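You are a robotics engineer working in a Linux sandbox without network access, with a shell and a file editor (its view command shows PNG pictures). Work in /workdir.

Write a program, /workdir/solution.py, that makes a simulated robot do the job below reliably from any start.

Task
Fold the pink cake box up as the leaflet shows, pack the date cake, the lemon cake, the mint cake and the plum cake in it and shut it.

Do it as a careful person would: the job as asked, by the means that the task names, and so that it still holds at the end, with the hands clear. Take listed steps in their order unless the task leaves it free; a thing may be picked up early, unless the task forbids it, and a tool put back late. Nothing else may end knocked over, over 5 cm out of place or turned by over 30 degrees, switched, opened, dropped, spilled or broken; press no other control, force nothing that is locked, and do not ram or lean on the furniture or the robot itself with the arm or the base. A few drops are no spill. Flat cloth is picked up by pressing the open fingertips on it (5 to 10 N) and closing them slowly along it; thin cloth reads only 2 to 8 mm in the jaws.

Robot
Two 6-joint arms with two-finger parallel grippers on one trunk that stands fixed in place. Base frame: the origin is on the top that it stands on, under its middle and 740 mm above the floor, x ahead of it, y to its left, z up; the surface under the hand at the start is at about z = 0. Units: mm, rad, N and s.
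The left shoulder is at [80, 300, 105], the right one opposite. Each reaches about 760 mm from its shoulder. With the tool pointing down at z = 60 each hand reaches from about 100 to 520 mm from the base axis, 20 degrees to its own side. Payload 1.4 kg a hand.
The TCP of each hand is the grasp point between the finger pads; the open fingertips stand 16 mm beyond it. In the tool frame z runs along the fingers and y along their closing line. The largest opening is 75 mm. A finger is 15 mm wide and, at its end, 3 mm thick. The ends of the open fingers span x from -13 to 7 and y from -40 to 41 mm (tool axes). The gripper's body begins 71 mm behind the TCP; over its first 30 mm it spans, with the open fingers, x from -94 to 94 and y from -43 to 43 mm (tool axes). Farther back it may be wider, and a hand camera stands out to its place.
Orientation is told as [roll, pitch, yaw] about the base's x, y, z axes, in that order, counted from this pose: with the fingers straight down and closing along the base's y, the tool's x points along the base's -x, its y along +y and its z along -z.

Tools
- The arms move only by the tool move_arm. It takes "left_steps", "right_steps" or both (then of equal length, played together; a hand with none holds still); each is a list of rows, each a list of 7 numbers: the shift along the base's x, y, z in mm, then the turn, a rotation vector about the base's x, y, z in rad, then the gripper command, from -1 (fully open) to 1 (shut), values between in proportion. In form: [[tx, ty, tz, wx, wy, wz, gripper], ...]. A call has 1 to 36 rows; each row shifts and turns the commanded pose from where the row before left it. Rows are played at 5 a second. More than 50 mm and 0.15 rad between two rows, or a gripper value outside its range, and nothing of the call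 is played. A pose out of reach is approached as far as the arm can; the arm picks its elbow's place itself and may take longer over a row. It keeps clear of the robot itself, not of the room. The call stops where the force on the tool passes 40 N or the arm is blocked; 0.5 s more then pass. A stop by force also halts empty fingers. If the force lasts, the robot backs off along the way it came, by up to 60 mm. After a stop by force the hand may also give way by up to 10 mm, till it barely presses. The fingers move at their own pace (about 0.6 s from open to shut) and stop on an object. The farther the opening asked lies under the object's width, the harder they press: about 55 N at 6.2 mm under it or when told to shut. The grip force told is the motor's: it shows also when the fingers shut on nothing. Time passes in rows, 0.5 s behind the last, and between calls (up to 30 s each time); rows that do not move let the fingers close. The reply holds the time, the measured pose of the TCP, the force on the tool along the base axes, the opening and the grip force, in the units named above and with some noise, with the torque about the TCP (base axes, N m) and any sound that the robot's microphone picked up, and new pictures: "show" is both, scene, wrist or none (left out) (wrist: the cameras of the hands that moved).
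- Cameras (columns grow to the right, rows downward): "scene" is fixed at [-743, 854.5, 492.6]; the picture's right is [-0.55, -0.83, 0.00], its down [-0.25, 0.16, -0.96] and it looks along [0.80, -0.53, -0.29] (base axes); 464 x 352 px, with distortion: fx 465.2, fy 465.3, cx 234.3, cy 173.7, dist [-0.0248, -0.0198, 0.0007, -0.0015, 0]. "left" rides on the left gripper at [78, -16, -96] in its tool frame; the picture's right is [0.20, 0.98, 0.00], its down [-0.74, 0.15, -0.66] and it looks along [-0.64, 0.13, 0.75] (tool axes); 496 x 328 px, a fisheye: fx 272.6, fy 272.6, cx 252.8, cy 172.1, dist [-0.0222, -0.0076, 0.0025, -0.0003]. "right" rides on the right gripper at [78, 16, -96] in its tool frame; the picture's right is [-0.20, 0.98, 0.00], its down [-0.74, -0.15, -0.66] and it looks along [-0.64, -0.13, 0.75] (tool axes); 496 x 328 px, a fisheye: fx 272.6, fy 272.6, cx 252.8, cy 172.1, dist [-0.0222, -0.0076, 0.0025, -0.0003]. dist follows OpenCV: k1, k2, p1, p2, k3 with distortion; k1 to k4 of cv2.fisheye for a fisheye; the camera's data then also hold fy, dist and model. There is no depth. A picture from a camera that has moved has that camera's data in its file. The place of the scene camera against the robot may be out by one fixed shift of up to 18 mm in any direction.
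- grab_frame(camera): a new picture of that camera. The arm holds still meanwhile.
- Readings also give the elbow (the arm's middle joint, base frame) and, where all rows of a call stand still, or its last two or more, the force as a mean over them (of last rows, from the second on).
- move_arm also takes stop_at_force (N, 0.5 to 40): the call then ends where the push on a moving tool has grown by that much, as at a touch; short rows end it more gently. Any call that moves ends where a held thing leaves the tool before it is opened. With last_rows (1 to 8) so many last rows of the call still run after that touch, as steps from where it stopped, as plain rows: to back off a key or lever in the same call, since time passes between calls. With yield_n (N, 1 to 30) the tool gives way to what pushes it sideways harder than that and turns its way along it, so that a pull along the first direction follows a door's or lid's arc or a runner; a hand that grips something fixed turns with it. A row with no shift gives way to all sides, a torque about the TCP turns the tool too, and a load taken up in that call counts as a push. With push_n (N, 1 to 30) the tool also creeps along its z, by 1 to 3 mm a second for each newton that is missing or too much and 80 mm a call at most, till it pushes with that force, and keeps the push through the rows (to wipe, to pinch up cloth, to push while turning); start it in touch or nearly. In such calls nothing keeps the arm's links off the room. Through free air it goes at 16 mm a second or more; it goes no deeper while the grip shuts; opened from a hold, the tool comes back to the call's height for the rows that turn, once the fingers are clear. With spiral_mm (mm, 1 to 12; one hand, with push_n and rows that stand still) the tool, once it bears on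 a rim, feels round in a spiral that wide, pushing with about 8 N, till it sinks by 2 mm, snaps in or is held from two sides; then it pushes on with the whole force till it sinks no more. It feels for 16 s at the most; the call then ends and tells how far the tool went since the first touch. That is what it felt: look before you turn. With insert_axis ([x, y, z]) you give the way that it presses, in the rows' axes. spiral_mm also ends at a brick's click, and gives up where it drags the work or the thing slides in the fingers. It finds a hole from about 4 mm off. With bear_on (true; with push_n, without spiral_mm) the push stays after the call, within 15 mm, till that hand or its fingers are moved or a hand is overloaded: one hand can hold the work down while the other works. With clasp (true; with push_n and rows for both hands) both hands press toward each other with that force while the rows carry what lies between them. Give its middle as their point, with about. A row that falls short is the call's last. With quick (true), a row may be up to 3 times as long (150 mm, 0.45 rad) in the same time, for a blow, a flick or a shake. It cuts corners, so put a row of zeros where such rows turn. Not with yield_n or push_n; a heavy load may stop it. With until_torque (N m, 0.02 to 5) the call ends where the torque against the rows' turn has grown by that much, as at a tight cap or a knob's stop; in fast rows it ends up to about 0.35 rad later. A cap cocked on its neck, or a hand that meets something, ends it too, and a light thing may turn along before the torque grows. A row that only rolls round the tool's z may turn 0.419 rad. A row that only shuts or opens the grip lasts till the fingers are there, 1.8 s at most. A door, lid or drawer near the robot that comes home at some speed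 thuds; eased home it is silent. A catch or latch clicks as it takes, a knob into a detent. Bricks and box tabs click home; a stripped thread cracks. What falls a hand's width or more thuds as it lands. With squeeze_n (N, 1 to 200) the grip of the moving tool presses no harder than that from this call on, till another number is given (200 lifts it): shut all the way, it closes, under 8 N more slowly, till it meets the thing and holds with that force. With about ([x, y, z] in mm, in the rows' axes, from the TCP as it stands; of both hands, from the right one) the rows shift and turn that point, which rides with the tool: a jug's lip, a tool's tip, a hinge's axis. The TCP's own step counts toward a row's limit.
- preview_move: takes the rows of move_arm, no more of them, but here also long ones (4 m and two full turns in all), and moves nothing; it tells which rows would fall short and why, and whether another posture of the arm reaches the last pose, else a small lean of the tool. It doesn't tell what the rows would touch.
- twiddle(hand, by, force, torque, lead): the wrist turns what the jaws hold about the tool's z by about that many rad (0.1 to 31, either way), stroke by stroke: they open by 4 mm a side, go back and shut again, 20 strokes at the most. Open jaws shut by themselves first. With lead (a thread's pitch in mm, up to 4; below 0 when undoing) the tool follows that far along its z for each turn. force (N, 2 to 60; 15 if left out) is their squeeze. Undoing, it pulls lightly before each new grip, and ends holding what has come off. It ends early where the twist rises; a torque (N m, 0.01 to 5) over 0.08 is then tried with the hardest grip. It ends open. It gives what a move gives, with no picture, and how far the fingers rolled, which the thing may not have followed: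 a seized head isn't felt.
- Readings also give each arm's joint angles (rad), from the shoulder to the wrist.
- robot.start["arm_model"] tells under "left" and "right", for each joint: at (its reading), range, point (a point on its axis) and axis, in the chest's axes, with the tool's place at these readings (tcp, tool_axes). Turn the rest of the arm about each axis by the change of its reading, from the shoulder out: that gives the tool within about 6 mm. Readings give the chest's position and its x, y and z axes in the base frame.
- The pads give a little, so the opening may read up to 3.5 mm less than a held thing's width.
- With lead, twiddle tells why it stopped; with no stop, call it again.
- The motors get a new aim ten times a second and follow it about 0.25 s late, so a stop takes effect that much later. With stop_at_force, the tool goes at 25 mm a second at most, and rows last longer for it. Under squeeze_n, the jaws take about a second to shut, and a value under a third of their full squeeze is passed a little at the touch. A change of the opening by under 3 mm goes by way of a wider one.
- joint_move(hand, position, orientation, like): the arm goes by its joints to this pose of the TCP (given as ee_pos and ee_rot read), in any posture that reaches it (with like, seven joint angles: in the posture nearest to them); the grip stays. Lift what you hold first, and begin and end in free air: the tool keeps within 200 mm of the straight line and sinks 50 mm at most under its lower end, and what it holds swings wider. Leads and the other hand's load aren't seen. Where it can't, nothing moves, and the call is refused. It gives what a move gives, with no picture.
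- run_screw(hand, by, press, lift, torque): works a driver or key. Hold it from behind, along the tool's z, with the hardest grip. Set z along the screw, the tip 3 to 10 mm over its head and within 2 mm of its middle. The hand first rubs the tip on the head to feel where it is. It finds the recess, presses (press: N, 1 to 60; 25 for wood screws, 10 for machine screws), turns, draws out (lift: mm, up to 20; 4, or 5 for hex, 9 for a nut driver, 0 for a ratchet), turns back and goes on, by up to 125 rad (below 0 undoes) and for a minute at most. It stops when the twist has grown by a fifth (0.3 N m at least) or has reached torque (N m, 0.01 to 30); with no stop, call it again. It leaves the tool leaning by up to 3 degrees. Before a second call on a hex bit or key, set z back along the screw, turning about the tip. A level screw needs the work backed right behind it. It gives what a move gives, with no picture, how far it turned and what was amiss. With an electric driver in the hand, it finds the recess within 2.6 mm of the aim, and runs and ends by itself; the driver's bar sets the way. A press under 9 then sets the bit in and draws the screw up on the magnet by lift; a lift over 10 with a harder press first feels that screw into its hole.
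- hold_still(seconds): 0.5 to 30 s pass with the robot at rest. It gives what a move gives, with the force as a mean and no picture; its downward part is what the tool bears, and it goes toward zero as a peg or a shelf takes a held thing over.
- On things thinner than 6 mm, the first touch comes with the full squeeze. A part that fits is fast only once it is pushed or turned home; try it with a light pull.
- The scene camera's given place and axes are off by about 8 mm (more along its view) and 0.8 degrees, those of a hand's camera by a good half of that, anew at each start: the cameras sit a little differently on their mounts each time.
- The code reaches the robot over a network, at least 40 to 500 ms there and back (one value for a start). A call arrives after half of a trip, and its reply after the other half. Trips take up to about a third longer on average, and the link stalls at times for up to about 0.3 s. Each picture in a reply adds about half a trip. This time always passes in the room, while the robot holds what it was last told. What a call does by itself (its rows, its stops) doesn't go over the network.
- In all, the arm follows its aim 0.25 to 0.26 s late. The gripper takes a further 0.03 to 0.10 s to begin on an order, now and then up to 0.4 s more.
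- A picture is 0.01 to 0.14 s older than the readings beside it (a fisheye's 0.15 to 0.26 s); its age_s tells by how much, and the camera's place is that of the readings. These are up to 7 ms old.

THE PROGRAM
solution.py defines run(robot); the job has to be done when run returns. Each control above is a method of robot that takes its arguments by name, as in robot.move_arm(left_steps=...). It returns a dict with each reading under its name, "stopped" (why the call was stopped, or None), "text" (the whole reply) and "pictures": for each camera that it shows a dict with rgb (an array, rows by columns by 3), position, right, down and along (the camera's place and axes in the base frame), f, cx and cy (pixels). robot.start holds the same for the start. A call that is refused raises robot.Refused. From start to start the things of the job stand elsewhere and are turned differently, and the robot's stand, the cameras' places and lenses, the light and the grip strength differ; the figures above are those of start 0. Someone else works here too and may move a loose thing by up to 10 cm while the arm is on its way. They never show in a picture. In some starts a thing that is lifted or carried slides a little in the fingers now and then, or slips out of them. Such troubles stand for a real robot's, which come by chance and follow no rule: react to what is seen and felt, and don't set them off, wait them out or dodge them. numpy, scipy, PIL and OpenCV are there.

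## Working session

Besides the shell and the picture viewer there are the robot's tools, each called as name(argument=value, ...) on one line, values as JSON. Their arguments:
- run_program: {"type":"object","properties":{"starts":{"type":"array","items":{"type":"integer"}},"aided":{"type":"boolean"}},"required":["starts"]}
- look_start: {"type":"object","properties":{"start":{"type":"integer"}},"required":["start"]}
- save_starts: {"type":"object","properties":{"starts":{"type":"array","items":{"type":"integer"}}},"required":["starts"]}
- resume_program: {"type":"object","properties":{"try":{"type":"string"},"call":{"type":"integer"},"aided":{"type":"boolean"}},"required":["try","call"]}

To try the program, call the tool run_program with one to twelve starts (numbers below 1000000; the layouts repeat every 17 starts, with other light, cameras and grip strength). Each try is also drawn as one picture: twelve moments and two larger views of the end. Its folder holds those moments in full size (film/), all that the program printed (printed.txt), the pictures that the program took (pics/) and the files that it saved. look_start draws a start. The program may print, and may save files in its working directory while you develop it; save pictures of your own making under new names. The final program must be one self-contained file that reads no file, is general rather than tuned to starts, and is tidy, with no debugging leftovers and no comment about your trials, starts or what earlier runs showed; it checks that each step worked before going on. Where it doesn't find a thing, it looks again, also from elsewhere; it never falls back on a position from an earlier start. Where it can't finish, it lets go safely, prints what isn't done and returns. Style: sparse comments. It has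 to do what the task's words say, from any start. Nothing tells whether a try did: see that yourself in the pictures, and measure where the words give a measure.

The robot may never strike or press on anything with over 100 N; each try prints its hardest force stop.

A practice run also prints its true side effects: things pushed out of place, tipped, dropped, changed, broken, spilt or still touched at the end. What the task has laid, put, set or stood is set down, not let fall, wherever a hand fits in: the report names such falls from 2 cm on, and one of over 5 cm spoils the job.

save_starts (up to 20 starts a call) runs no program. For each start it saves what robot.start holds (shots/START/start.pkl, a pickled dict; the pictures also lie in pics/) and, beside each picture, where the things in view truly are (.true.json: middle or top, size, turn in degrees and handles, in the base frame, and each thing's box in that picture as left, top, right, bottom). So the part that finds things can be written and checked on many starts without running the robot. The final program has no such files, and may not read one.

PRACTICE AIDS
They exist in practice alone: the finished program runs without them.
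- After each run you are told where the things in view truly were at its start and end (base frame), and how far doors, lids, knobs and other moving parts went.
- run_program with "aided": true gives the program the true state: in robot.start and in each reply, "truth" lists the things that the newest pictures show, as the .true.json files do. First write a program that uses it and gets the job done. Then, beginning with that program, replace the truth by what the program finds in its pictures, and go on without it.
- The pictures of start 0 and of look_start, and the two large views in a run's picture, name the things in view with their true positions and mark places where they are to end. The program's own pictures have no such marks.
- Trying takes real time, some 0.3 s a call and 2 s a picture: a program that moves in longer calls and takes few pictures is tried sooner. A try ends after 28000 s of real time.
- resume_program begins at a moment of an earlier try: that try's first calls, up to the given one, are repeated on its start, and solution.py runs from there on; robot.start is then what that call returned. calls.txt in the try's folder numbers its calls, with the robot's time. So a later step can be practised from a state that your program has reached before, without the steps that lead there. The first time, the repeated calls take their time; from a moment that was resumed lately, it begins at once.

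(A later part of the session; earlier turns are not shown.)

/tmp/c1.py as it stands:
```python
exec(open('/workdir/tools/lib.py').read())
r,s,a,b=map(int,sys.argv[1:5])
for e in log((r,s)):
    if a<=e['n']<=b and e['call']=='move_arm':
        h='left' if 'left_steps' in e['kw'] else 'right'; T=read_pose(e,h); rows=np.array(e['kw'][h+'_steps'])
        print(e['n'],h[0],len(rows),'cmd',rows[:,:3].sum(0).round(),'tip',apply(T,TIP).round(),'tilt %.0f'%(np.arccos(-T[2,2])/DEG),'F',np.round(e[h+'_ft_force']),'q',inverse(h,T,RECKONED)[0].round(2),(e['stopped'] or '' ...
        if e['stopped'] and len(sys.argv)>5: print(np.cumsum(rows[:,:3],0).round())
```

run_program(starts=[15,16,32,33], aided=true)

```text
start 15: the program ran to its end; ended at 231 s after 93 calls; force stops 0; side effects: none; picture: runs/125_start15/film.png
truly, at the start (base frame, mm): pink cake box middle [299.0, 209.0, 2.0], turned 99.0 degrees; date cake middle [778.0, 272.0, 20.0], turned -173.0 degrees; pink cake box inside top [298.0, 209.0, 3.0], turned 99.0 degrees; lemon cake middle [688.0, 267.0, 20.0], turned -177.0 degrees; mint cake middle [692.0, 177.0, 20.0], turned -173.0 degrees; plum cake middle [782.0, 182.0, 20.0], turned 175.0 degrees; pink cake box right front ear middle [394.0, 331.0, 2.0], turned to -0.0 degrees (shut 90.0, open 0.0); pink cake box front wall middle [409.0, 226.0, 2.0], turned to -0.0 degrees (shut 90.0, open 0.0); pink cake box wall top middle [436.0, 231.0, 2.0], turned to -0.0 degrees (shut 90.0, open 0.0); pink cake box inner wall middle [462.0, 235.0, 2.0], turned to 0.0 degrees (shut 90.0, open 0.0); pink cake box right side middle [283.0, 313.0, 2.0], turned to 0.0 degrees (shut 90.0, open 0.0); pink cake box left front ear middle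 [427.0, 122.0, 2.0], turned to -0.0 degrees (shut 90.0, open 0.0); pink cake box left side middle [316.0, 105.0, 2.0], turned to 0.0 degrees (shut 90.0, open 0.0); pink cake box right back ear middle [174.0, 296.0, 2.0], turned to 0.0 degrees (shut 90.0, open 0.0); pink cake box back wall middle [190.0, 191.0, 2.0], turned to -0.0 degrees (shut 90.0, open 0.0); pink cake box left back ear middle [207.0, 87.0, 2.0], turned to 0.0 degrees (shut 90.0, open 0.0)
truly, at the end (base frame, mm): pink cake box middle [299.0, 209.0, 2.0], turned 99.0 degrees; date cake middle [762.0, 273.0, 20.0], turned -172.0 degrees; pink cake box inside top [298.0, 209.0, 3.0], turned 99.0 degrees; lemon cake middle [323.0, 243.0, 14.0], turned 99.0 degrees; mint cake middle [336.0, 187.0, 14.0], turned 99.0 degrees; plum cake middle [769.0, 185.0, 20.0], turned 175.0 degrees; cake board middle [722.0, 227.0, 5.0], turned -177.0 degrees; pink cake box left back ear middle [207.0, 87.0, 2.0], turned to 0.0 degrees (shut 90.0, open 0.0); pink cake box left lid wing middle [98.0, 80.0, 2.0], turned to 0.0 degrees (shut 90.0, open 0.0); pink cake box inner wall middle [462.0, 235.0, 2.0], turned to -0.0 degrees (shut 90.0, open 0.0); pink cake box wall top middle [436.0, 231.0, 2.0], turned to -0.0 degrees (shut 90.0, open 0.0); pink cake box left side middle [316.0, 105.0, 2.0], turned to 0.0 degrees (shut 90.0, open 0.0); pink cake box back wall middle [190.0, 191.0, 2.0], turned to 0.0 degrees (shut 90.0, open 0.0); pink cake box front wall middle [409.0, 226.0, 2.0], turned to 0.0 degrees (shut 90.0, open 0.0); pink cake box lid middle [86.0, 175.0, 2.0], turned to -0.0 degrees (shut 90.0, open 0.0); pink cake box left front ear middle [427.0, 122.0, 2.0], turned to 0.0 degrees (shut 90.0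, open 0.0)
truly, parts that move: pink cake box right front ear turns from 90 (shut) to 0 (open) degrees: -0 at the start, -0 to -0 on the way, 0 at the end; pink cake box front wall turns from 90 (shut) to 0 (open) degrees: -0 at the start, -0 to -0 on the way, 0 at the end; pink cake box wall top turns from 90 (shut) to 0 (open) degrees: -0 at the start, -0 to -0 on the way, -0 at the end; pink cake box inner wall turns from 90 (shut) to 0 (open) degrees: 0 at the start, 0 to 0 on the way, -0 at the end; pink cake box right side turns from 90 (shut) to 0 (open) degrees: 0 at the start, 0 to 0 on the way, 0 at the end; pink cake box left front ear turns from 90 (shut) to 0 (open) degrees: -0 at the start, -0 to -0 on the way, 0 at the end; pink cake box left side turns from 90 (shut) to 0 (open) degrees: 0 at the start, 0 to 0 on the way, 0 at the end; pink cake box right back ear turns from 90 (shut) to 0 (open) degrees: 0 at the start, 0 to 0 on the way, 0 at the end

start 16: the program ran to its end; ended at 188 s after 80 calls; force stops 0; side effects: none; picture: runs/125_start16/film.png
truly, at the start (base frame, mm): pink cake box middle [359.0, 147.0, 2.0], turned 102.0 degrees; date cake middle [735.0, 186.0, 20.0], turned -138.0 degrees; pink cake box inside top [357.0, 147.0, 3.0], turned 102.0 degrees; lemon cake middle [664.0, 131.0, 20.0], turned -142.0 degrees; mint cake middle [719.0, 60.0, 20.0], turned -138.0 degrees; plum cake middle [790.0, 115.0, 20.0], turned -150.0 degrees; pink cake box right front ear middle [447.0, 273.0, 2.0], turned to -0.0 degrees (shut 90.0, open 0.0); pink cake box right side middle [337.0, 251.0, 2.0], turned to 0.0 degrees (shut 90.0, open 0.0); pink cake box front wall middle [467.0, 169.0, 2.0], turned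 to -0.0 degrees (shut 90.0, open 0.0); pink cake box wall top middle [494.0, 175.0, 2.0], turned to -0.0 degrees (shut 90.0, open 0.0); pink cake box inner wall middle [520.0, 180.0, 2.0], turned to 0.0 degrees (shut 90.0, open 0.0); pink cake box right back ear middle [229.0, 228.0, 2.0], turned to 0.0 degrees (shut 90.0, open 0.0); cake box leaflet middle [597.0, -164.0, 133.0], turned 173.0 degrees; pink cake box back wall middle [250.0, 125.0, 2.0], turned to -0.0 degrees (shut 90.0, open 0.0); pink cake box left front ear middle [490.0, 66.0, 2.0], turned to -0.0 degrees (shut 90.0, open 0.0); pink cake box left side middle [380.0, 43.0, 2.0], turned to 0.0 degrees (shut 90.0, open 0.0)
truly, at the end (base frame, mm): pink cake box middle [359.0, 147.0, 2.0], turned 102.0 degrees; date cake middle [722.0, 188.0, 20.0], turned -139.0 degrees; pink cake box inside top [357.0, 147.0, 3.0], turned 102.0 degrees; lemon cake middle [384.0, 189.0, 14.0], turned -169.0 degrees; mint cake middle [706.0, 63.0, 20.0], turned -139.0 degrees; plum cake middle [778.0, 117.0, 20.0], turned -151.0 degrees; pink cake box inner wall middle [520.0, 180.0, 2.0], turned to -0.0 degrees (shut 90.0, open 0.0); pink cake box wall top middle [494.0, 175.0, 2.0], turned to -0.0 degrees (shut 90.0, open 0.0); cake board middle [714.0, 126.0, 5.0], turned -143.0 degrees; pink cake box front wall middle [467.0, 169.0, 2.0], turned to 0.0 degrees (shut 90.0, open 0.0); pink cake box left front ear middle [490.0, 66.0, 2.0], turned to 0.0 degrees (shut 90.0, open 0.0); pink cake box left back ear middle [272.0, 22.0, 2.0], turned to 0.0 degrees (shut 90.0, open 0.0); pink cake box left lid wing middle [163.0, 9.0, 2.0], turned to 0.0 degrees (shut 90.0, open 0.0); pink cake box right front ear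 middle [447.0, 273.0, 2.0], turned to 0.0 degrees (shut 90.0, open 0.0); pink cake box back wall middle [250.0, 125.0, 2.0], turned to 0.0 degrees (shut 90.0, open 0.0); pink cake box lid middle [147.0, 104.0, 2.0], turned to -0.0 degrees (shut 90.0, open 0.0)
truly, parts that move: pink cake box right front ear turns from 90 (shut) to 0 (open) degrees: -0 at the start, -0 to -0 on the way, 0 at the end; pink cake box right side turns from 90 (shut) to 0 (open) degrees: 0 at the start, 0 to 0 on the way, 0 at the end; pink cake box front wall turns from 90 (shut) to 0 (open) degrees: -0 at the start, -0 to -0 on the way, 0 at the end; pink cake box wall top turns from 90 (shut) to 0 (open) degrees: -0 at the start, -0 to -0 on the way, -0 at the end; pink cake box inner wall turns from 90 (shut) to 0 (open) degrees: 0 at the start, 0 to 0 on the way, -0 at the end; pink cake box right back ear turns from 90 (shut) to 0 (open) degrees: 0 at the start, 0 to 0 on the way, 0 at the end; pink cake box back wall turns from 90 (shut) to 0 (open) degrees: -0 at the start, -0 to -0 on the way, 0 at the end; pink cake box left front ear turns from 90 (shut) to 0 (open) degrees: -0 at the start, -0 to -0 on the way, 0 at the end

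start 32: the program ran to its end; ended at 217 s after 92 calls; force stops 2, the hardest at 40 N; side effects: none; picture: runs/125_start32/film.png
truly, at the start (base frame, mm): pink cake box middle [299.0, 209.0, 2.0], turned 99.0 degrees; date cake middle [778.0, 272.0, 20.0], turned -173.0 degrees; pink cake box inside top [298.0, 209.0, 3.0], turned 99.0 degrees; lemon cake middle [688.0, 267.0, 20.0], turned -177.0 degrees; mint cake middle [692.0, 177.0, 20.0], turned -173.0 degrees; plum cake middle [782.0, 182.0, 20.0], turned 175.0 degrees; pink cake box right front ear middle [394.0, 331.0, 2.0], turned to -0.0 degrees (shut 90.0, open 0.0); pink cake box front wall middle [409.0, 226.0, 2.0], turned to -0.0 degrees (shut 90.0, open 0.0); pink cake box wall top middle [436.0, 231.0, 2.0], turned to -0.0 degrees (shut 90.0, open 0.0); pink cake box inner wall middle [462.0, 235.0, 2.0], turned to 0.0 degrees (shut 90.0, open 0.0); pink cake box right side middle [283.0, 313.0, 2.0], turned to 0.0 degrees (shut 90.0, open 0.0); pink cake box left front ear middle [427.0, 122.0, 2.0], turned to -0.0 degrees (shut 90.0, open 0.0); pink cake box left side middle [316.0, 105.0, 2.0], turned to 0.0 degrees (shut 90.0, open 0.0); pink cake box right back ear middle [174.0, 296.0, 2.0], turned to 0.0 degrees (shut 90.0, open 0.0); pink cake box back wall middle [190.0, 191.0, 2.0], turned to -0.0 degrees (shut 90.0, open 0.0); pink cake box left back ear middle [207.0, 87.0, 2.0], turned to 0.0 degrees (shut 90.0, open 0.0)
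truly, at the end (base frame, mm): pink cake box middle [299.0, 209.0, 2.0], turned 99.0 degrees; date cake middle [766.0, 272.0, 20.0], turned -173.0 degrees; pink cake box inside top [298.0, 209.0, 3.0], turned 99.0 degrees; lemon cake middle [327.0, 249.0, 14.0], turned 99.0 degrees; mint cake middle [339.0, 196.0, 14.0], turned 98.0 degrees; plum cake middle [771.0, 184.0, 20.0], turned 175.0 degrees; cake board middle [724.0, 226.0, 5.0], turned -177.0 degrees; pink cake box left back ear middle [207.0, 87.0, 2.0], turned to 0.0 degrees (shut 90.0, open 0.0); pink cake box left lid wing middle [98.0, 80.0, 2.0], turned to 0.0 degrees (shut 90.0, open 0.0); pink cake box inner wall middle [462.0, 235.0, 2.0], turned to -0.0 degrees (shut 90.0, open 0.0); pink cake box wall top middle [436.0, 231.0, 2.0], turned to -0.0 degrees (shut 90.0, open 0.0); pink cake box left side middle [316.0, 105.0, 2.0], turned to 0.0 degrees (shut 90.0, open 0.0); pink cake box back wall middle [190.0, 191.0, 2.0], turned to 0.0 degrees (shut 90.0, open 0.0); pink cake box front wall middle [409.0, 226.0, 2.0], turned to 0.0 degrees (shut 90.0, open 0.0); pink cake box lid middle [86.0, 175.0, 2.0], turned to -0.0 degrees (shut 90.0, open 0.0); pink cake box left front ear middle [427.0, 122.0, 2.0], turned to 0.0 degrees (shut 90.0, open 0.0)
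truly, parts that move: pink cake box right front ear turns from 90 (shut) to 0 (open) degrees: -0 at the start, -0 to -0 on the way, 0 at the end; pink cake box front wall turns from 90 (shut) to 0 (open) degrees: -0 at the start, -0 to -0 on the way, 0 at the end; pink cake box wall top turns from 90 (shut) to 0 (open) degrees: -0 at the start, -0 to -0 on the way, -0 at the end; pink cake box inner wall turns from 90 (shut) to 0 (open) degrees: 0 at the start, 0 to 0 on the way, -0 at the end; pink cake box right side turns from 90 (shut) to 0 (open) degrees: 0 at the start, 0 to 0 on the way, 0 at the end; pink cake box left front ear turns from 90 (shut) to 0 (open) degrees: -0 at the start, -0 to -0 on the way, 0 at the end; pink cake box left side turns from 90 (shut) to 0 (open) degrees: 0 at the start, 0 to 0 on the way, 0 at the end; pink cake box right back ear turns from 90 (shut) to 0 (open) degrees: 0 at the start, 0 to 0 on the way, 0 at the end

start 33: the program ran to its end; ended at 172 s after 79 calls; force stops 0; side effects: none; picture: runs/125_start33/film.png
truly, at the start (base frame, mm): pink cake box middle [359.0, 147.0, 2.0], turned 102.0 degrees; date cake middle [735.0, 186.0, 20.0], turned -138.0 degrees; pink cake box inside top [357.0, 147.0, 3.0], turned 102.0 degrees; lemon cake middle [664.0, 131.0, 20.0], turned -142.0 degrees; mint cake middle [719.0, 60.0, 20.0], turned -138.0 degrees; plum cake middle [790.0, 115.0, 20.0], turned -150.0 degrees; pink cake box right front ear middle [447.0, 273.0, 2.0], turned to -0.0 degrees (shut 90.0, open 0.0); pink cake box right side middle [337.0, 251.0, 2.0], turned to 0.0 degrees (shut 90.0, open 0.0); pink cake box front wall middle [467.0, 169.0, 2.0], turned to -0.0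 degrees (shut 90.0, open 0.0); pink cake box wall top middle [494.0, 175.0, 2.0], turned to -0.0 degrees (shut 90.0, open 0.0); pink cake box inner wall middle [520.0, 180.0, 2.0], turned to 0.0 degrees (shut 90.0, open 0.0); pink cake box right back ear middle [229.0, 228.0, 2.0], turned to 0.0 degrees (shut 90.0, open 0.0); cake box leaflet middle [597.0, -164.0, 133.0], turned 173.0 degrees; pink cake box back wall middle [250.0, 125.0, 2.0], turned to -0.0 degrees (shut 90.0, open 0.0); pink cake box left front ear middle [490.0, 66.0, 2.0], turned to -0.0 degrees (shut 90.0, open 0.0); pink cake box left side middle [380.0, 43.0, 2.0], turned to 0.0 degrees (shut 90.0, open 0.0)
truly, at the end (base frame, mm): pink cake box middle [359.0, 147.0, 2.0], turned 102.0 degrees; date cake middle [720.0, 189.0, 20.0], turned -139.0 degrees; pink cake box inside top [357.0, 147.0, 3.0], turned 102.0 degrees; lemon cake middle [387.0, 182.0, 14.0], turned -78.0 degrees; mint cake middle [703.0, 64.0, 20.0], turned -139.0 degrees; plum cake middle [775.0, 118.0, 20.0], turned -150.0 degrees; pink cake box inner wall middle [520.0, 180.0, 2.0], turned to -0.0 degrees (shut 90.0, open 0.0); cake board middle [712.0, 126.0, 5.0], turned -143.0 degrees; pink cake box wall top middle [494.0, 175.0, 2.0], turned to -0.0 degrees (shut 90.0, open 0.0); pink cake box front wall middle [467.0, 169.0, 2.0], turned to 0.0 degrees (shut 90.0, open 0.0); pink cake box left front ear middle [490.0, 66.0, 2.0], turned to 0.0 degrees (shut 90.0, open 0.0); pink cake box left back ear middle [272.0, 22.0, 2.0], turned to 0.0 degrees (shut 90.0, open 0.0); pink cake box right front ear middle [447.0, 273.0, 2.0], turned to 0.0 degrees (shut 90.0, open 0.0); pink cake box left lid wing middle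 [163.0, 9.0, 2.0], turned to 0.0 degrees (shut 90.0, open 0.0); pink cake box left side middle [380.0, 43.0, 2.0], turned to 0.0 degrees (shut 90.0, open 0.0); pink cake box back wall middle [250.0, 125.0, 2.0], turned to 0.0 degrees (shut 90.0, open 0.0)
truly, parts that move: pink cake box right front ear turns from 90 (shut) to 0 (open) degrees: -0 at the start, -0 to -0 on the way, 0 at the end; pink cake box right side turns from 90 (shut) to 0 (open) degrees: 0 at the start, 0 to 0 on the way, 0 at the end; pink cake box front wall turns from 90 (shut) to 0 (open) degrees: -0 at the start, -0 to -0 on the way, 0 at the end; pink cake box wall top turns from 90 (shut) to 0 (open) degrees: -0 at the start, -0 to -0 on the way, -0 at the end; pink cake box inner wall turns from 90 (shut) to 0 (open) degrees: 0 at the start, 0 to 0 on the way, -0 at the end; pink cake box right back ear turns from 90 (shut) to 0 (open) degrees: 0 at the start, 0 to 0 on the way, 0 at the end; pink cake box back wall turns from 90 (shut) to 0 (open) degrees: -0 at the start, -0 to -0 on the way, 0 at the end; pink cake box left front ear turns from 90 (shut) to 0 (open) degrees: -0 at the start, -0 to -0 on the way, 0 at the end
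```

```bash
cd /workdir; for r in runs/125_*; do echo == $r; sed -n '/^drag/,$p' $r/printed.txt | grep -v '^ *$' | sed 's/ g [0-9.]*$//' | cut -c1-130; done
```

```text
== runs/125_start15
drag 8 0.5 0 0 r 616 tilt 38 [735. 225.] -177.0
   #61  tip [-0.2  0.3  7.9] err [-0.2  0.3  7.9] F [  0.  -2. -11.] o 0.0
   #62  tip [-0.4 30.8 -1.1] err [-0.4 -9.2 -1.1] F [-1.  8. -7.] o 0.0
   moved [-3.  0.] 0.0
drag 8 0.5 90 0 r 613 tilt 28 [732. 225.] -177.0
   #67  tip [-2.3  0.9  5.7] err [-2.3  0.9  5.7] F [ -1.   0. -11.] o 0.0
   #68  tip [ 1.1 33.3 -3.7] err [ 1.1 -6.7 -3.7] F [ 1.  8. -6.] o 0.0
   moved [-1.  0.] 0.0
drag 8 0.5 0 30 r 612 tilt 36 [731. 225.] -177.0
   #73  tip [ 2.5 -3.1  7.2] err [ 2.5 -3.1  7.2] F [  0.  -1. -10.] o 30.0
   #74  tip [ 0.1 33.7 -1.8] err [ 0.1 -6.3 -1.8] F [-1.  5. -8.] o 29.9
   moved [-3.  1.] 0.0
drag 5 0.6 0 0 r 609 tilt 36 [728. 226.] -177.0
   #79  tip [1.3 2.5 6. ] err [1.3 2.5 6. ] F [ 1. -1. -8.] o 0.1
   #80  tip [-0.1 33.1 -3.6] err [-0.1 -6.9 -3.6] F [ 0.  6. -5.] o 0.1
   moved [-3.  0.] 0.0
drag 11 0.5 0 0 r 606 tilt 36 [725. 226.] -177.0
   #85  tip [-0.8 -0.7  8.7] err [-0.8 -0.7  8.7] F [ -0.  -1. -14.] o 0.1
   #86 stopped in row 9 (left hand): the arm was blocked (hand on something outside)
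TROUBLE the left arm was stopped in row 9 (left hand): the arm was blocked (hand on something outside); the commanded pose is now 
drag 8 0.25 0 0 r 605 tilt 36 [724. 226.] -177.0
   #90  tip [-1.3  2.   6.8] err [-1.3  2.   6.8] F [ -0.  -7. -11.] o 0.1
   #91  tip [-1.4 30.2 -2.6] err [-1.4 -9.8 -2.6] F [-1.  4. -9.] o 0.1
   moved [-2.  1.] 0.0
END
== runs/125_start16
drag 8 0.5 0 0 r 630 tilt 40 [727. 123.] -142.0
   #51  tip [-5.6 -4.5 15.2] err [-5.6 -4.5 15.2] F [ -0.  -5. -12.] o 0.0
   #52 stopped in row 9 (left hand): the arm was blocked (hand on something outside)
TROUBLE the left arm was stopped in row 9 (left hand): the arm was blocked (hand on something outside); the commanded pose is now 
drag 8 0.5 90 0 r 628 tilt 30 [724. 123.] -142.0
   #56  tip [-1.9 -3.  12.4] err [-1.9 -3.  12.4] F [ -0.  -0. -14.] o 0.0
   #57  tip [ 1.6 40.1  1.1] err [1.6 0.1 1.1] F [ -0.   3. -11.] o 0.0
   moved [-2.  1.] 0.0
drag 8 0.5 0 30 r 625 tilt 40 [722. 124.] -142.0
   #62  tip [ 2.2 -4.5 15.4] err [ 2.2 -4.5 15.4] F [  1.  -2. -14.] o 30.1
   #63 stopped in row 9 (left hand): the arm was blocked (hand on something outside)
TROUBLE the left arm was stopped in row 9 (left hand): the arm was blocked (hand on something outside); the commanded pose is now 
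drag 5 0.6 0 0 r 621 tilt 38 [719. 124.] -143.0
   #67  tip [ 3.3  2.8 12.3] err [ 3.3  2.8 12.3] F [ 1.  0. -8.] o 0.0
   #68  tip [ 1.8 37.   1.7] err [ 1.8 -3.   1.7] F [-1.  7. -5.] o 0.0
   moved [-1.  1.] 0.0
drag 11 0.5 0 0 r 620 tilt 38 [718. 125.] -143.0
   #73  tip [ 0.5 -7.7 17. ] err [ 0.5 -7.7 17. ] F [ -0.  -5. -16.] o 0.0
   #74 stopped in row 9 (left hand): the arm was blocked (hand on something outside)
TROUBLE the left arm was stopped in row 9 (left hand): the arm was blocked (hand on something outside); the commanded pose is now 
drag 8 0.25 0 0 r 616 tilt 38 [714. 126.] -143.0
   #78  tip [-1.5 -4.8 14.8] err [-1.5 -4.8 14.8] F [  0.  -5. -13.] o 0.0
   #79 stopped in row 9 (left hand): the arm was blocked (hand on something outside)
TROUBLE the left arm was stopped in row 9 (left hand): the arm was blocked (hand on something outside); the commanded pose is now 
END
== runs/125_start32
drag 8 0.5 0 0 r 615 tilt 38 [735. 225.] -177.0
   #62  tip [-1.  -0.6  9.4] err [-1.  -0.6  9.4] F [  1.  -2. -13.] o 0.0
   #63 stopped in row 8 (left hand): the force on the tool passed its limit at 40 N (the readings are from after the stop)
TROUBLE the left arm was stopped in row 8 (left hand): the force on the tool passed its limit at 40 N (the readings are from after
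drag 8 0.5 90 0 r 613 tilt 28 [733. 225.] -177.0
   #67  tip [-1.4 -0.9  7.1] err [-1.4 -0.9  7.1] F [  0.  -0. -13.] o 0.0
   #68  tip [ 1.8 31.3 -2.1] err [ 1.8 -8.7 -2.1] F [ 0.  8. -7.] o 0.0
   moved [-1.  0.] 0.0
drag 8 0.5 0 30 r 612 tilt 36 [732. 225.] -177.0
   #73  tip [ 1.4 -1.6  8.9] err [ 1.4 -1.6  8.9] F [ -0.   1. -12.] o 30.0
   #74  tip [-0.1 33.6 -0.5] err [-0.1 -6.4 -0.5] F [-1.  5. -9.] o 30.0
   moved [-3.  0.] 0.0
drag 5 0.6 0 0 r 609 tilt 36 [729. 225.] -177.0
   #79  tip [-1.7  0.7  7.5] err [-1.7  0.7  7.5] F [-0.  0. -9.] o 0.0
   #80  tip [-0.1 34.2 -2. ] err [-0.1 -5.8 -2. ] F [ 1.  7. -5.] o 0.0
   moved [-2.  1.] 0.0
drag 11 0.5 0 0 r 607 tilt 36 [727. 226.] -177.0
   #85  tip [-0.4 -2.1 10.5] err [-0.4 -2.1 10.5] F [ -0.   0. -15.] o 0.0
   #86 stopped in row 9 (left hand): the arm was blocked (hand on something outside)
TROUBLE the left arm was stopped in row 9 (left hand): the arm was blocked (hand on something outside); the commanded pose is now 
drag 8 0.25 0 0 r 606 tilt 36 [726. 226.] -177.0
   #90  tip [-0.2  1.2  8.6] err [-0.2  1.2  8.6] F [  1.   0. -13.] o 0.0
   #91 stopped in row 9 (left hand): the force on the tool passed its limit at 40 N (the readings are from after the stop)
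TROUBLE the left arm was stopped in row 9 (left hand): the force on the tool passed its limit at 40 N (the readings are from after
END
== runs/125_start33
drag 8 0.5 0 0 r 631 tilt 40 [727. 123.] -142.0
   #51  tip [-5.3 -1.8 12.2] err [-5.3 -1.8 12.2] F [  0.  -7. -13.] o 0.0
   #52 stopped in row 9 (left hand): the arm was blocked (hand on something outside)
TROUBLE the left arm was stopped in row 9 (left hand): the arm was blocked (hand on something outside); the commanded pose is now 
drag 8 0.5 90 0 r 630 tilt 32 [726. 123.] -142.0
   #56  tip [-4.3 -0.5  9.9] err [-4.3 -0.5  9.9] F [ -1.  -2. -11.] o 0.0
   #57 stopped in row 9 (left hand): the arm was blocked (hand on something outside)
TROUBLE the left arm was stopped in row 9 (left hand): the arm was blocked (hand on something outside); the commanded pose is now 
drag 8 0.5 0 30 r 627 tilt 40 [723. 124.] -142.0
   #61  tip [ 5.2 -4.4 12.6] err [ 5.2 -4.4 12.6] F [  1.  -6. -11.] o 29.9
   #62 stopped in row 9 (left hand): the arm was blocked (hand on something outside)
TROUBLE the left arm was stopped in row 9 (left hand): the arm was blocked (hand on something outside); the commanded pose is now 
drag 5 0.6 0 0 r 622 tilt 38 [719. 124.] -143.0
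   #66  tip [4.5 3.1 9.9] err [4.5 3.1 9.9] F [ 1. -0. -8.] o 0.0
   #67  tip [ 2.5 33.8 -0.6] err [ 2.5 -6.2 -0.6] F [-0.  8. -4.] o 0.0
   moved [-1.  1.] 0.0
drag 11 0.5 0 0 r 621 tilt 38 [718. 125.] -143.0
   #72  tip [-0.5 -1.7 14.3] err [-0.5 -1.7 14.3] F [  1.  -4. -15.] o 0.0
   #73 stopped in row 9 (left hand): the arm was blocked (hand on something outside)
TROUBLE the left arm was stopped in row 9 (left hand): the arm was blocked (hand on something outside); the commanded pose is now 
drag 8 0.25 0 0 r 617 tilt 38 [714. 126.] -143.0
   #77  tip [-1.1 -3.1 12.2] err [-1.1 -3.1 12.2] F [  1.  -1. -14.] o 0.0
   #78 stopped in row 9 (left hand): the arm was blocked (hand on something outside)
TROUBLE the left arm was stopped in row 9 (left hand): the arm was blocked (hand on something outside); the commanded pose is now 
END
```

```bash
cd /workdir; python3 /tmp/c1.py 124 49 363 372; python3 /tmp/c1.py 124 50 395 403; python3 /tmp/c1.py 122 16 46 50; grep -n "def square" -A6 src/*.py; grep -n "def ring" -A3 src/*.py; cat /tmp/b8.py | head -50; cat tools/lib.py tools/mk.py | cut -c1-220
```

```text
364 l 4 cmd [107.  60. -84.] tip [733. 333.  58.] tilt 44 F [1. 1. 0.] q [-0.14  1.02  0.8   0.56  1.5   1.52] 
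365 l 25 cmd [ -5. -86. -48.] tip [736. 274.   5.] tilt 41 F [-1.  3.  0.] q [-0.05  1.12  0.78  0.52  1.5   1.53] 
366 l 13 cmd [ -8. -47. -11.] tip [727. 214.   4.] tilt 40 F [-5.  2.  1.] q [0.04 1.13 0.75 0.57 1.49 1.53] 
367 l 4 cmd [ 4. 19. -2.] tip [727. 217.   5.] tilt 40 F [-3. -1.  2.] q [0.02 1.16 0.69 0.6  1.43 1.5 ] 
368 l 10 cmd [-10.  25.  63.] tip [715. 240.  44.] tilt 40 F [ 3. -0.  0.] q [-0.    1.01  0.82  0.62  1.48  1.51] 
369 l 4 cmd [-71. -32. 132.] tip [646. 206. 175.] tilt 41 F [ 2. -1. -0.] q [-0.02  0.79  0.73  0.98  1.23  1.49] 
371 l 3 cmd [-15. -83.  -1.] tip [629. 127. 179.] tilt 41 F [ 5. -0.  2.] q [0.17 0.75 0.74 0.94 1.4  1.26] 
396 l 26 cmd [ 179.  137. -146.] tip [764. 259.  35.] tilt 51 F [2. 0. 0.] q [-0.02  1.11  0.79  0.35  1.53  1.5 ] 
397 l 27 cmd [-64. -63. -58.] tip [723. 219. -15.] tilt 38 F [-0.  2.  2.] q [0.05 1.14 0.77 0.56 1.56 1.48] 
398 l 15 cmd [-51. -22.   9.] tip [669. 186. -13.] tilt 30 F [2. 2. 2.] q [0.11 1.02 0.93 0.68 1.55 1.48] 
399 l 12 cmd [-34. -13.   6.] tip [627. 171. -12.] tilt 27 F [4. 1. 2.] q [0.13 0.88 1.15 0.64 1.51 1.45] 
400 l 2 cmd [ 8. 14. -7.] tip [624. 174. -12.] tilt 25 F [-4.  1.  2.] q [0.12 0.9  1.11 0.7  1.49 1.44] 
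401 l 12 cmd [ 7. 13. 66.] tip [622. 186.  27.] tilt 25 F [ 0. -1. -1.] q [0.11 0.84 1.06 0.8  1.53 1.45] 
402 l 3 cmd [-27. -87.  91.] tip [603. 104. 126.] tilt 39 F [ 3. -1.  2.] q [0.35 0.59 1.19 0.72 1.82 1.61] 
47 l 36 cmd [ -99.  -31. -108.] tip [727. 221. -10.] tilt 54 F [ 2. -0.  1.] q [ 0.03  0.98  1.3  -0.08  1.51  1.51] stopped in row 36 (left hand): the arm w
48 l 5 cmd [ 2. -0. 63.] tip [722. 222.  34.] tilt 53 F [-2. -0. -0.] q [0.03 0.89 1.25 0.07 1.51 1.51] 
49 l 4 cmd [ 41.  16. -26.] tip [767. 229.  36.] tilt 51 F [ 3. -1.  0.] q [0.02 1.15 0.73 0.37 1.52 1.5 ] 
src/find.py:27:def square(half, alongs):
src/find.py-28-    return np.array([(half * n + along * np.cross(Z, n), n) for n in ring(4) for along in alongs])
src/find.py-29-
src/find.py-30-
src/find.py-31-def leaflet_marks():
src/find.py-32-    face = frame(np.cross(X, (0, LEAFLET[1] + RIDGE, LEAFLET[2])), Z)
src/find.py-33-    marks = [((x, y, 0) + n * (30, 20, 0), n) for x in range(-160, 161, 80) for y in (66, 197) for n in ring(6) if (x, y) != (160, 66)]
src/find.py:23:def ring(n):
src/find.py-24-    return flat(0, 0, np.arange(n) * 2 * np.pi / n)[:, :3, 0]
src/find.py-25-
src/find.py-26-
src=open('/tmp/b4.py').read(); exec(src[:src.index('for rs in [(120')].replace('new=sim(room,k,n,gy,slip)',"new=slide(room.board,np.array([w['p'] for w in way.points[2:-3]])+rng.normal(size=3)*(6,6,0),slip,gy)"))
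src=open('/tmp/c2.py').read(); exec(src[src.index('def slide'):src.index('if __name')])
import copy,io,contextlib
which=int(sys.argv[1]); rng=np.random.default_rng(which)
for rs in [(122,which)]:
    m,room0,B,angles=mark(*rs,left=4); widened(rs,room0)
    b=room0.belief
    for n,a in dict(FLAPPED,back=45,lid=10,**{'wing+':90,'wing-':90,'tuck':70}).items():
        if n!='base': b.expect(n,a,1)
    B,angles=b.box(b.x); t=pack_task(room0,angles); p=plan_at(room0,B,t)
    if p.score<9: p=plan_elsewhere(room0,B,t,rng,angles)
    b.stir(0,p.B); fails=0
    for i in range(16):
        room=copy.copy(room0); room.cakes=dict(room0.cakes); FOOT['left']=vec(48,300,105)+rng.normal(size=3)*(12,5,0)
        gy,slip=rng.uniform(95,130),rng.uniform(.15,.35)
        f=io.StringIO(); t=time.time()
        with contextlib.redirect_stdout(f):
            try: play(room,gy,slip)
            except Trouble as e: print('FAIL',e)
        o=f.getvalue(); print(rs,FOOT['left'].round(),round(gy),round(slip,2),''.join(l.split()[0][0] for l in o.splitlines()),round(time.time()-t))
        fails+='FAIL' in o
        if 'FAIL' in o and fails<4: print(o)
import sys,pickle,glob,json,os
sys.path.insert(0,'/workdir/tools')
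from mont import mont
import starts
for _f in open('/workdir/src/LIB').read().split(): exec(compile(open(f'/workdir/src/{_f}.py').read(),_f+'.py','exec'))
_bi=Belief.__init__
def _init(b,st=None):
    _bi(b,st or {h:vec(0,.435,1.292,1.421,1.564,0) for h in SIGN})
    if st is None: b.levers={h:(0*a,c) for h,(a,c) in b.levers.items()}
Belief.__init__=_init
np.set_printoptions(precision=2,suppress=True,linewidth=170)
def rundir(n=None):
    if isinstance(n,tuple): return '/workdir/runs/%03d_start%d'%n
    return sorted(glob.glob('/workdir/runs/*' if n is None else f'/workdir/runs/{int(n):03d}_*'),key=lambda s:int(os.path.basename(s).split('_')[0]))[-1]
def log(n=None): return pickle.load(open(rundir(n)+'/log.pkl','rb'))
def bgr(a): return np.ascontiguousarray(a[...,::-1])
LEAF={6:(560,-160,175),13:(220,-560,120),15:(675,-134,174)}
def layout(s):
    T=starts.truth(s); t=T['pink cake box']; B=flat(*t['centre'][:2],(t['yaw']-90)*DEG)
    t=T.get('cake box leaflet'); l=(*t['centre'][:2],t['yaw']) if t else LEAF[s]
    c=np.array([T[n+' cake']['centre'] for n in('date','lemon','mint','plum')]); m=c.mean(0); v=c[0]-m
    b=Belief(); b.stir(0,B)
    d=starts.load(s); hands=np.vstack([vec(*d[h+'_ee_pos'])+40*CORNERS for h in SIGN])
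    things={n:pose(9*Z)@flat(*T[n+' cake']['centre'][:2],T[n+' cake']['yaw']*DEG) for n in FLAVOURS}
    return Room(dict(things,table=np.zeros((0,3)),leaflet=flat(l[0],l[1],l[2]*DEG),board=flat(m[0],m[1],np.arctan2(v[1],v[0])+np.pi/4)),b,hands),B
ALL=[0,1,2,20,4,5,6,7,8,9,10,11,12,13,14,15,16]
def xyh(B): return '(%d,%d,%d)'%(B[0,3],B[1,3],heading(B)/DEG)

def why(room, side, B, way):
    """the limiting terms of ease for one way"""
    keys=way.keys(); T=B@keys.poses(); op=keys.openings(); F=np.array([w['force'] for w in keys.points])@B[:3,:3].T
    q,reach=inverse(side,T); tips=T[:,:3,3]+T[:,:3,:3]@TIP; J=jacobian(side,q,tips)[...,:3]; bend=dot(J,F[:,None])/STIFFNESS
    P=spheres(side,q,op); lim=np.minimum(q-Q_LO,Q_HI-q)
    return dict(reach=round(200*reach.min()),joint=int(lim.min(0).argmin()),jl=round(200*lim.min()),leaf=round((from_leaflet(P,room.leaflet)-8-RADII).min()),room=np.min(room.gaps(P,True),-1).round(),defl=round(3*(98-norm
FOLDED=dict({n:0 for n in PANELS},**{n:90 for n in('side+','side-','fear+','fear-','bear+','bear-','front','top','inner')})
FLAPPED=dict(FOLDED,**{'wing+':75,'wing-':75,'tuck':88})
exec(open('/workdir/tools/kept.py').read())
def mark(run,start,n=None,left=None):
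    M={k:pickle.loads(v) for k,v in pickle.load(open(rundir((run,start))+'/marks.pkl','rb')).items()}
    m=M[n] if n is not None else [v for v in M.values() if v['left']==left][0]
    b=Belief(); b.__dict__.update(m['belief']); FOOT.update(b.feet(b.x))
    room=Room.__new__(Room); room.__dict__.update(m['own']['room'],belief=b)
    return m,room,*b.box(b.x)
def widened(rs,room):
    S=[s for s in kept(rs) if s.n<33]
    pts=table_round(room.home,S,room.belief)
    from scipy.spatial import HalfspaceIntersection as HI
    room.table,room.air=(ConvexHull(np.vstack([HI(e,vec(200,-50)).intersections,pts[:,:2]])).equations for e in (room.table,room.air))
    return pts
```

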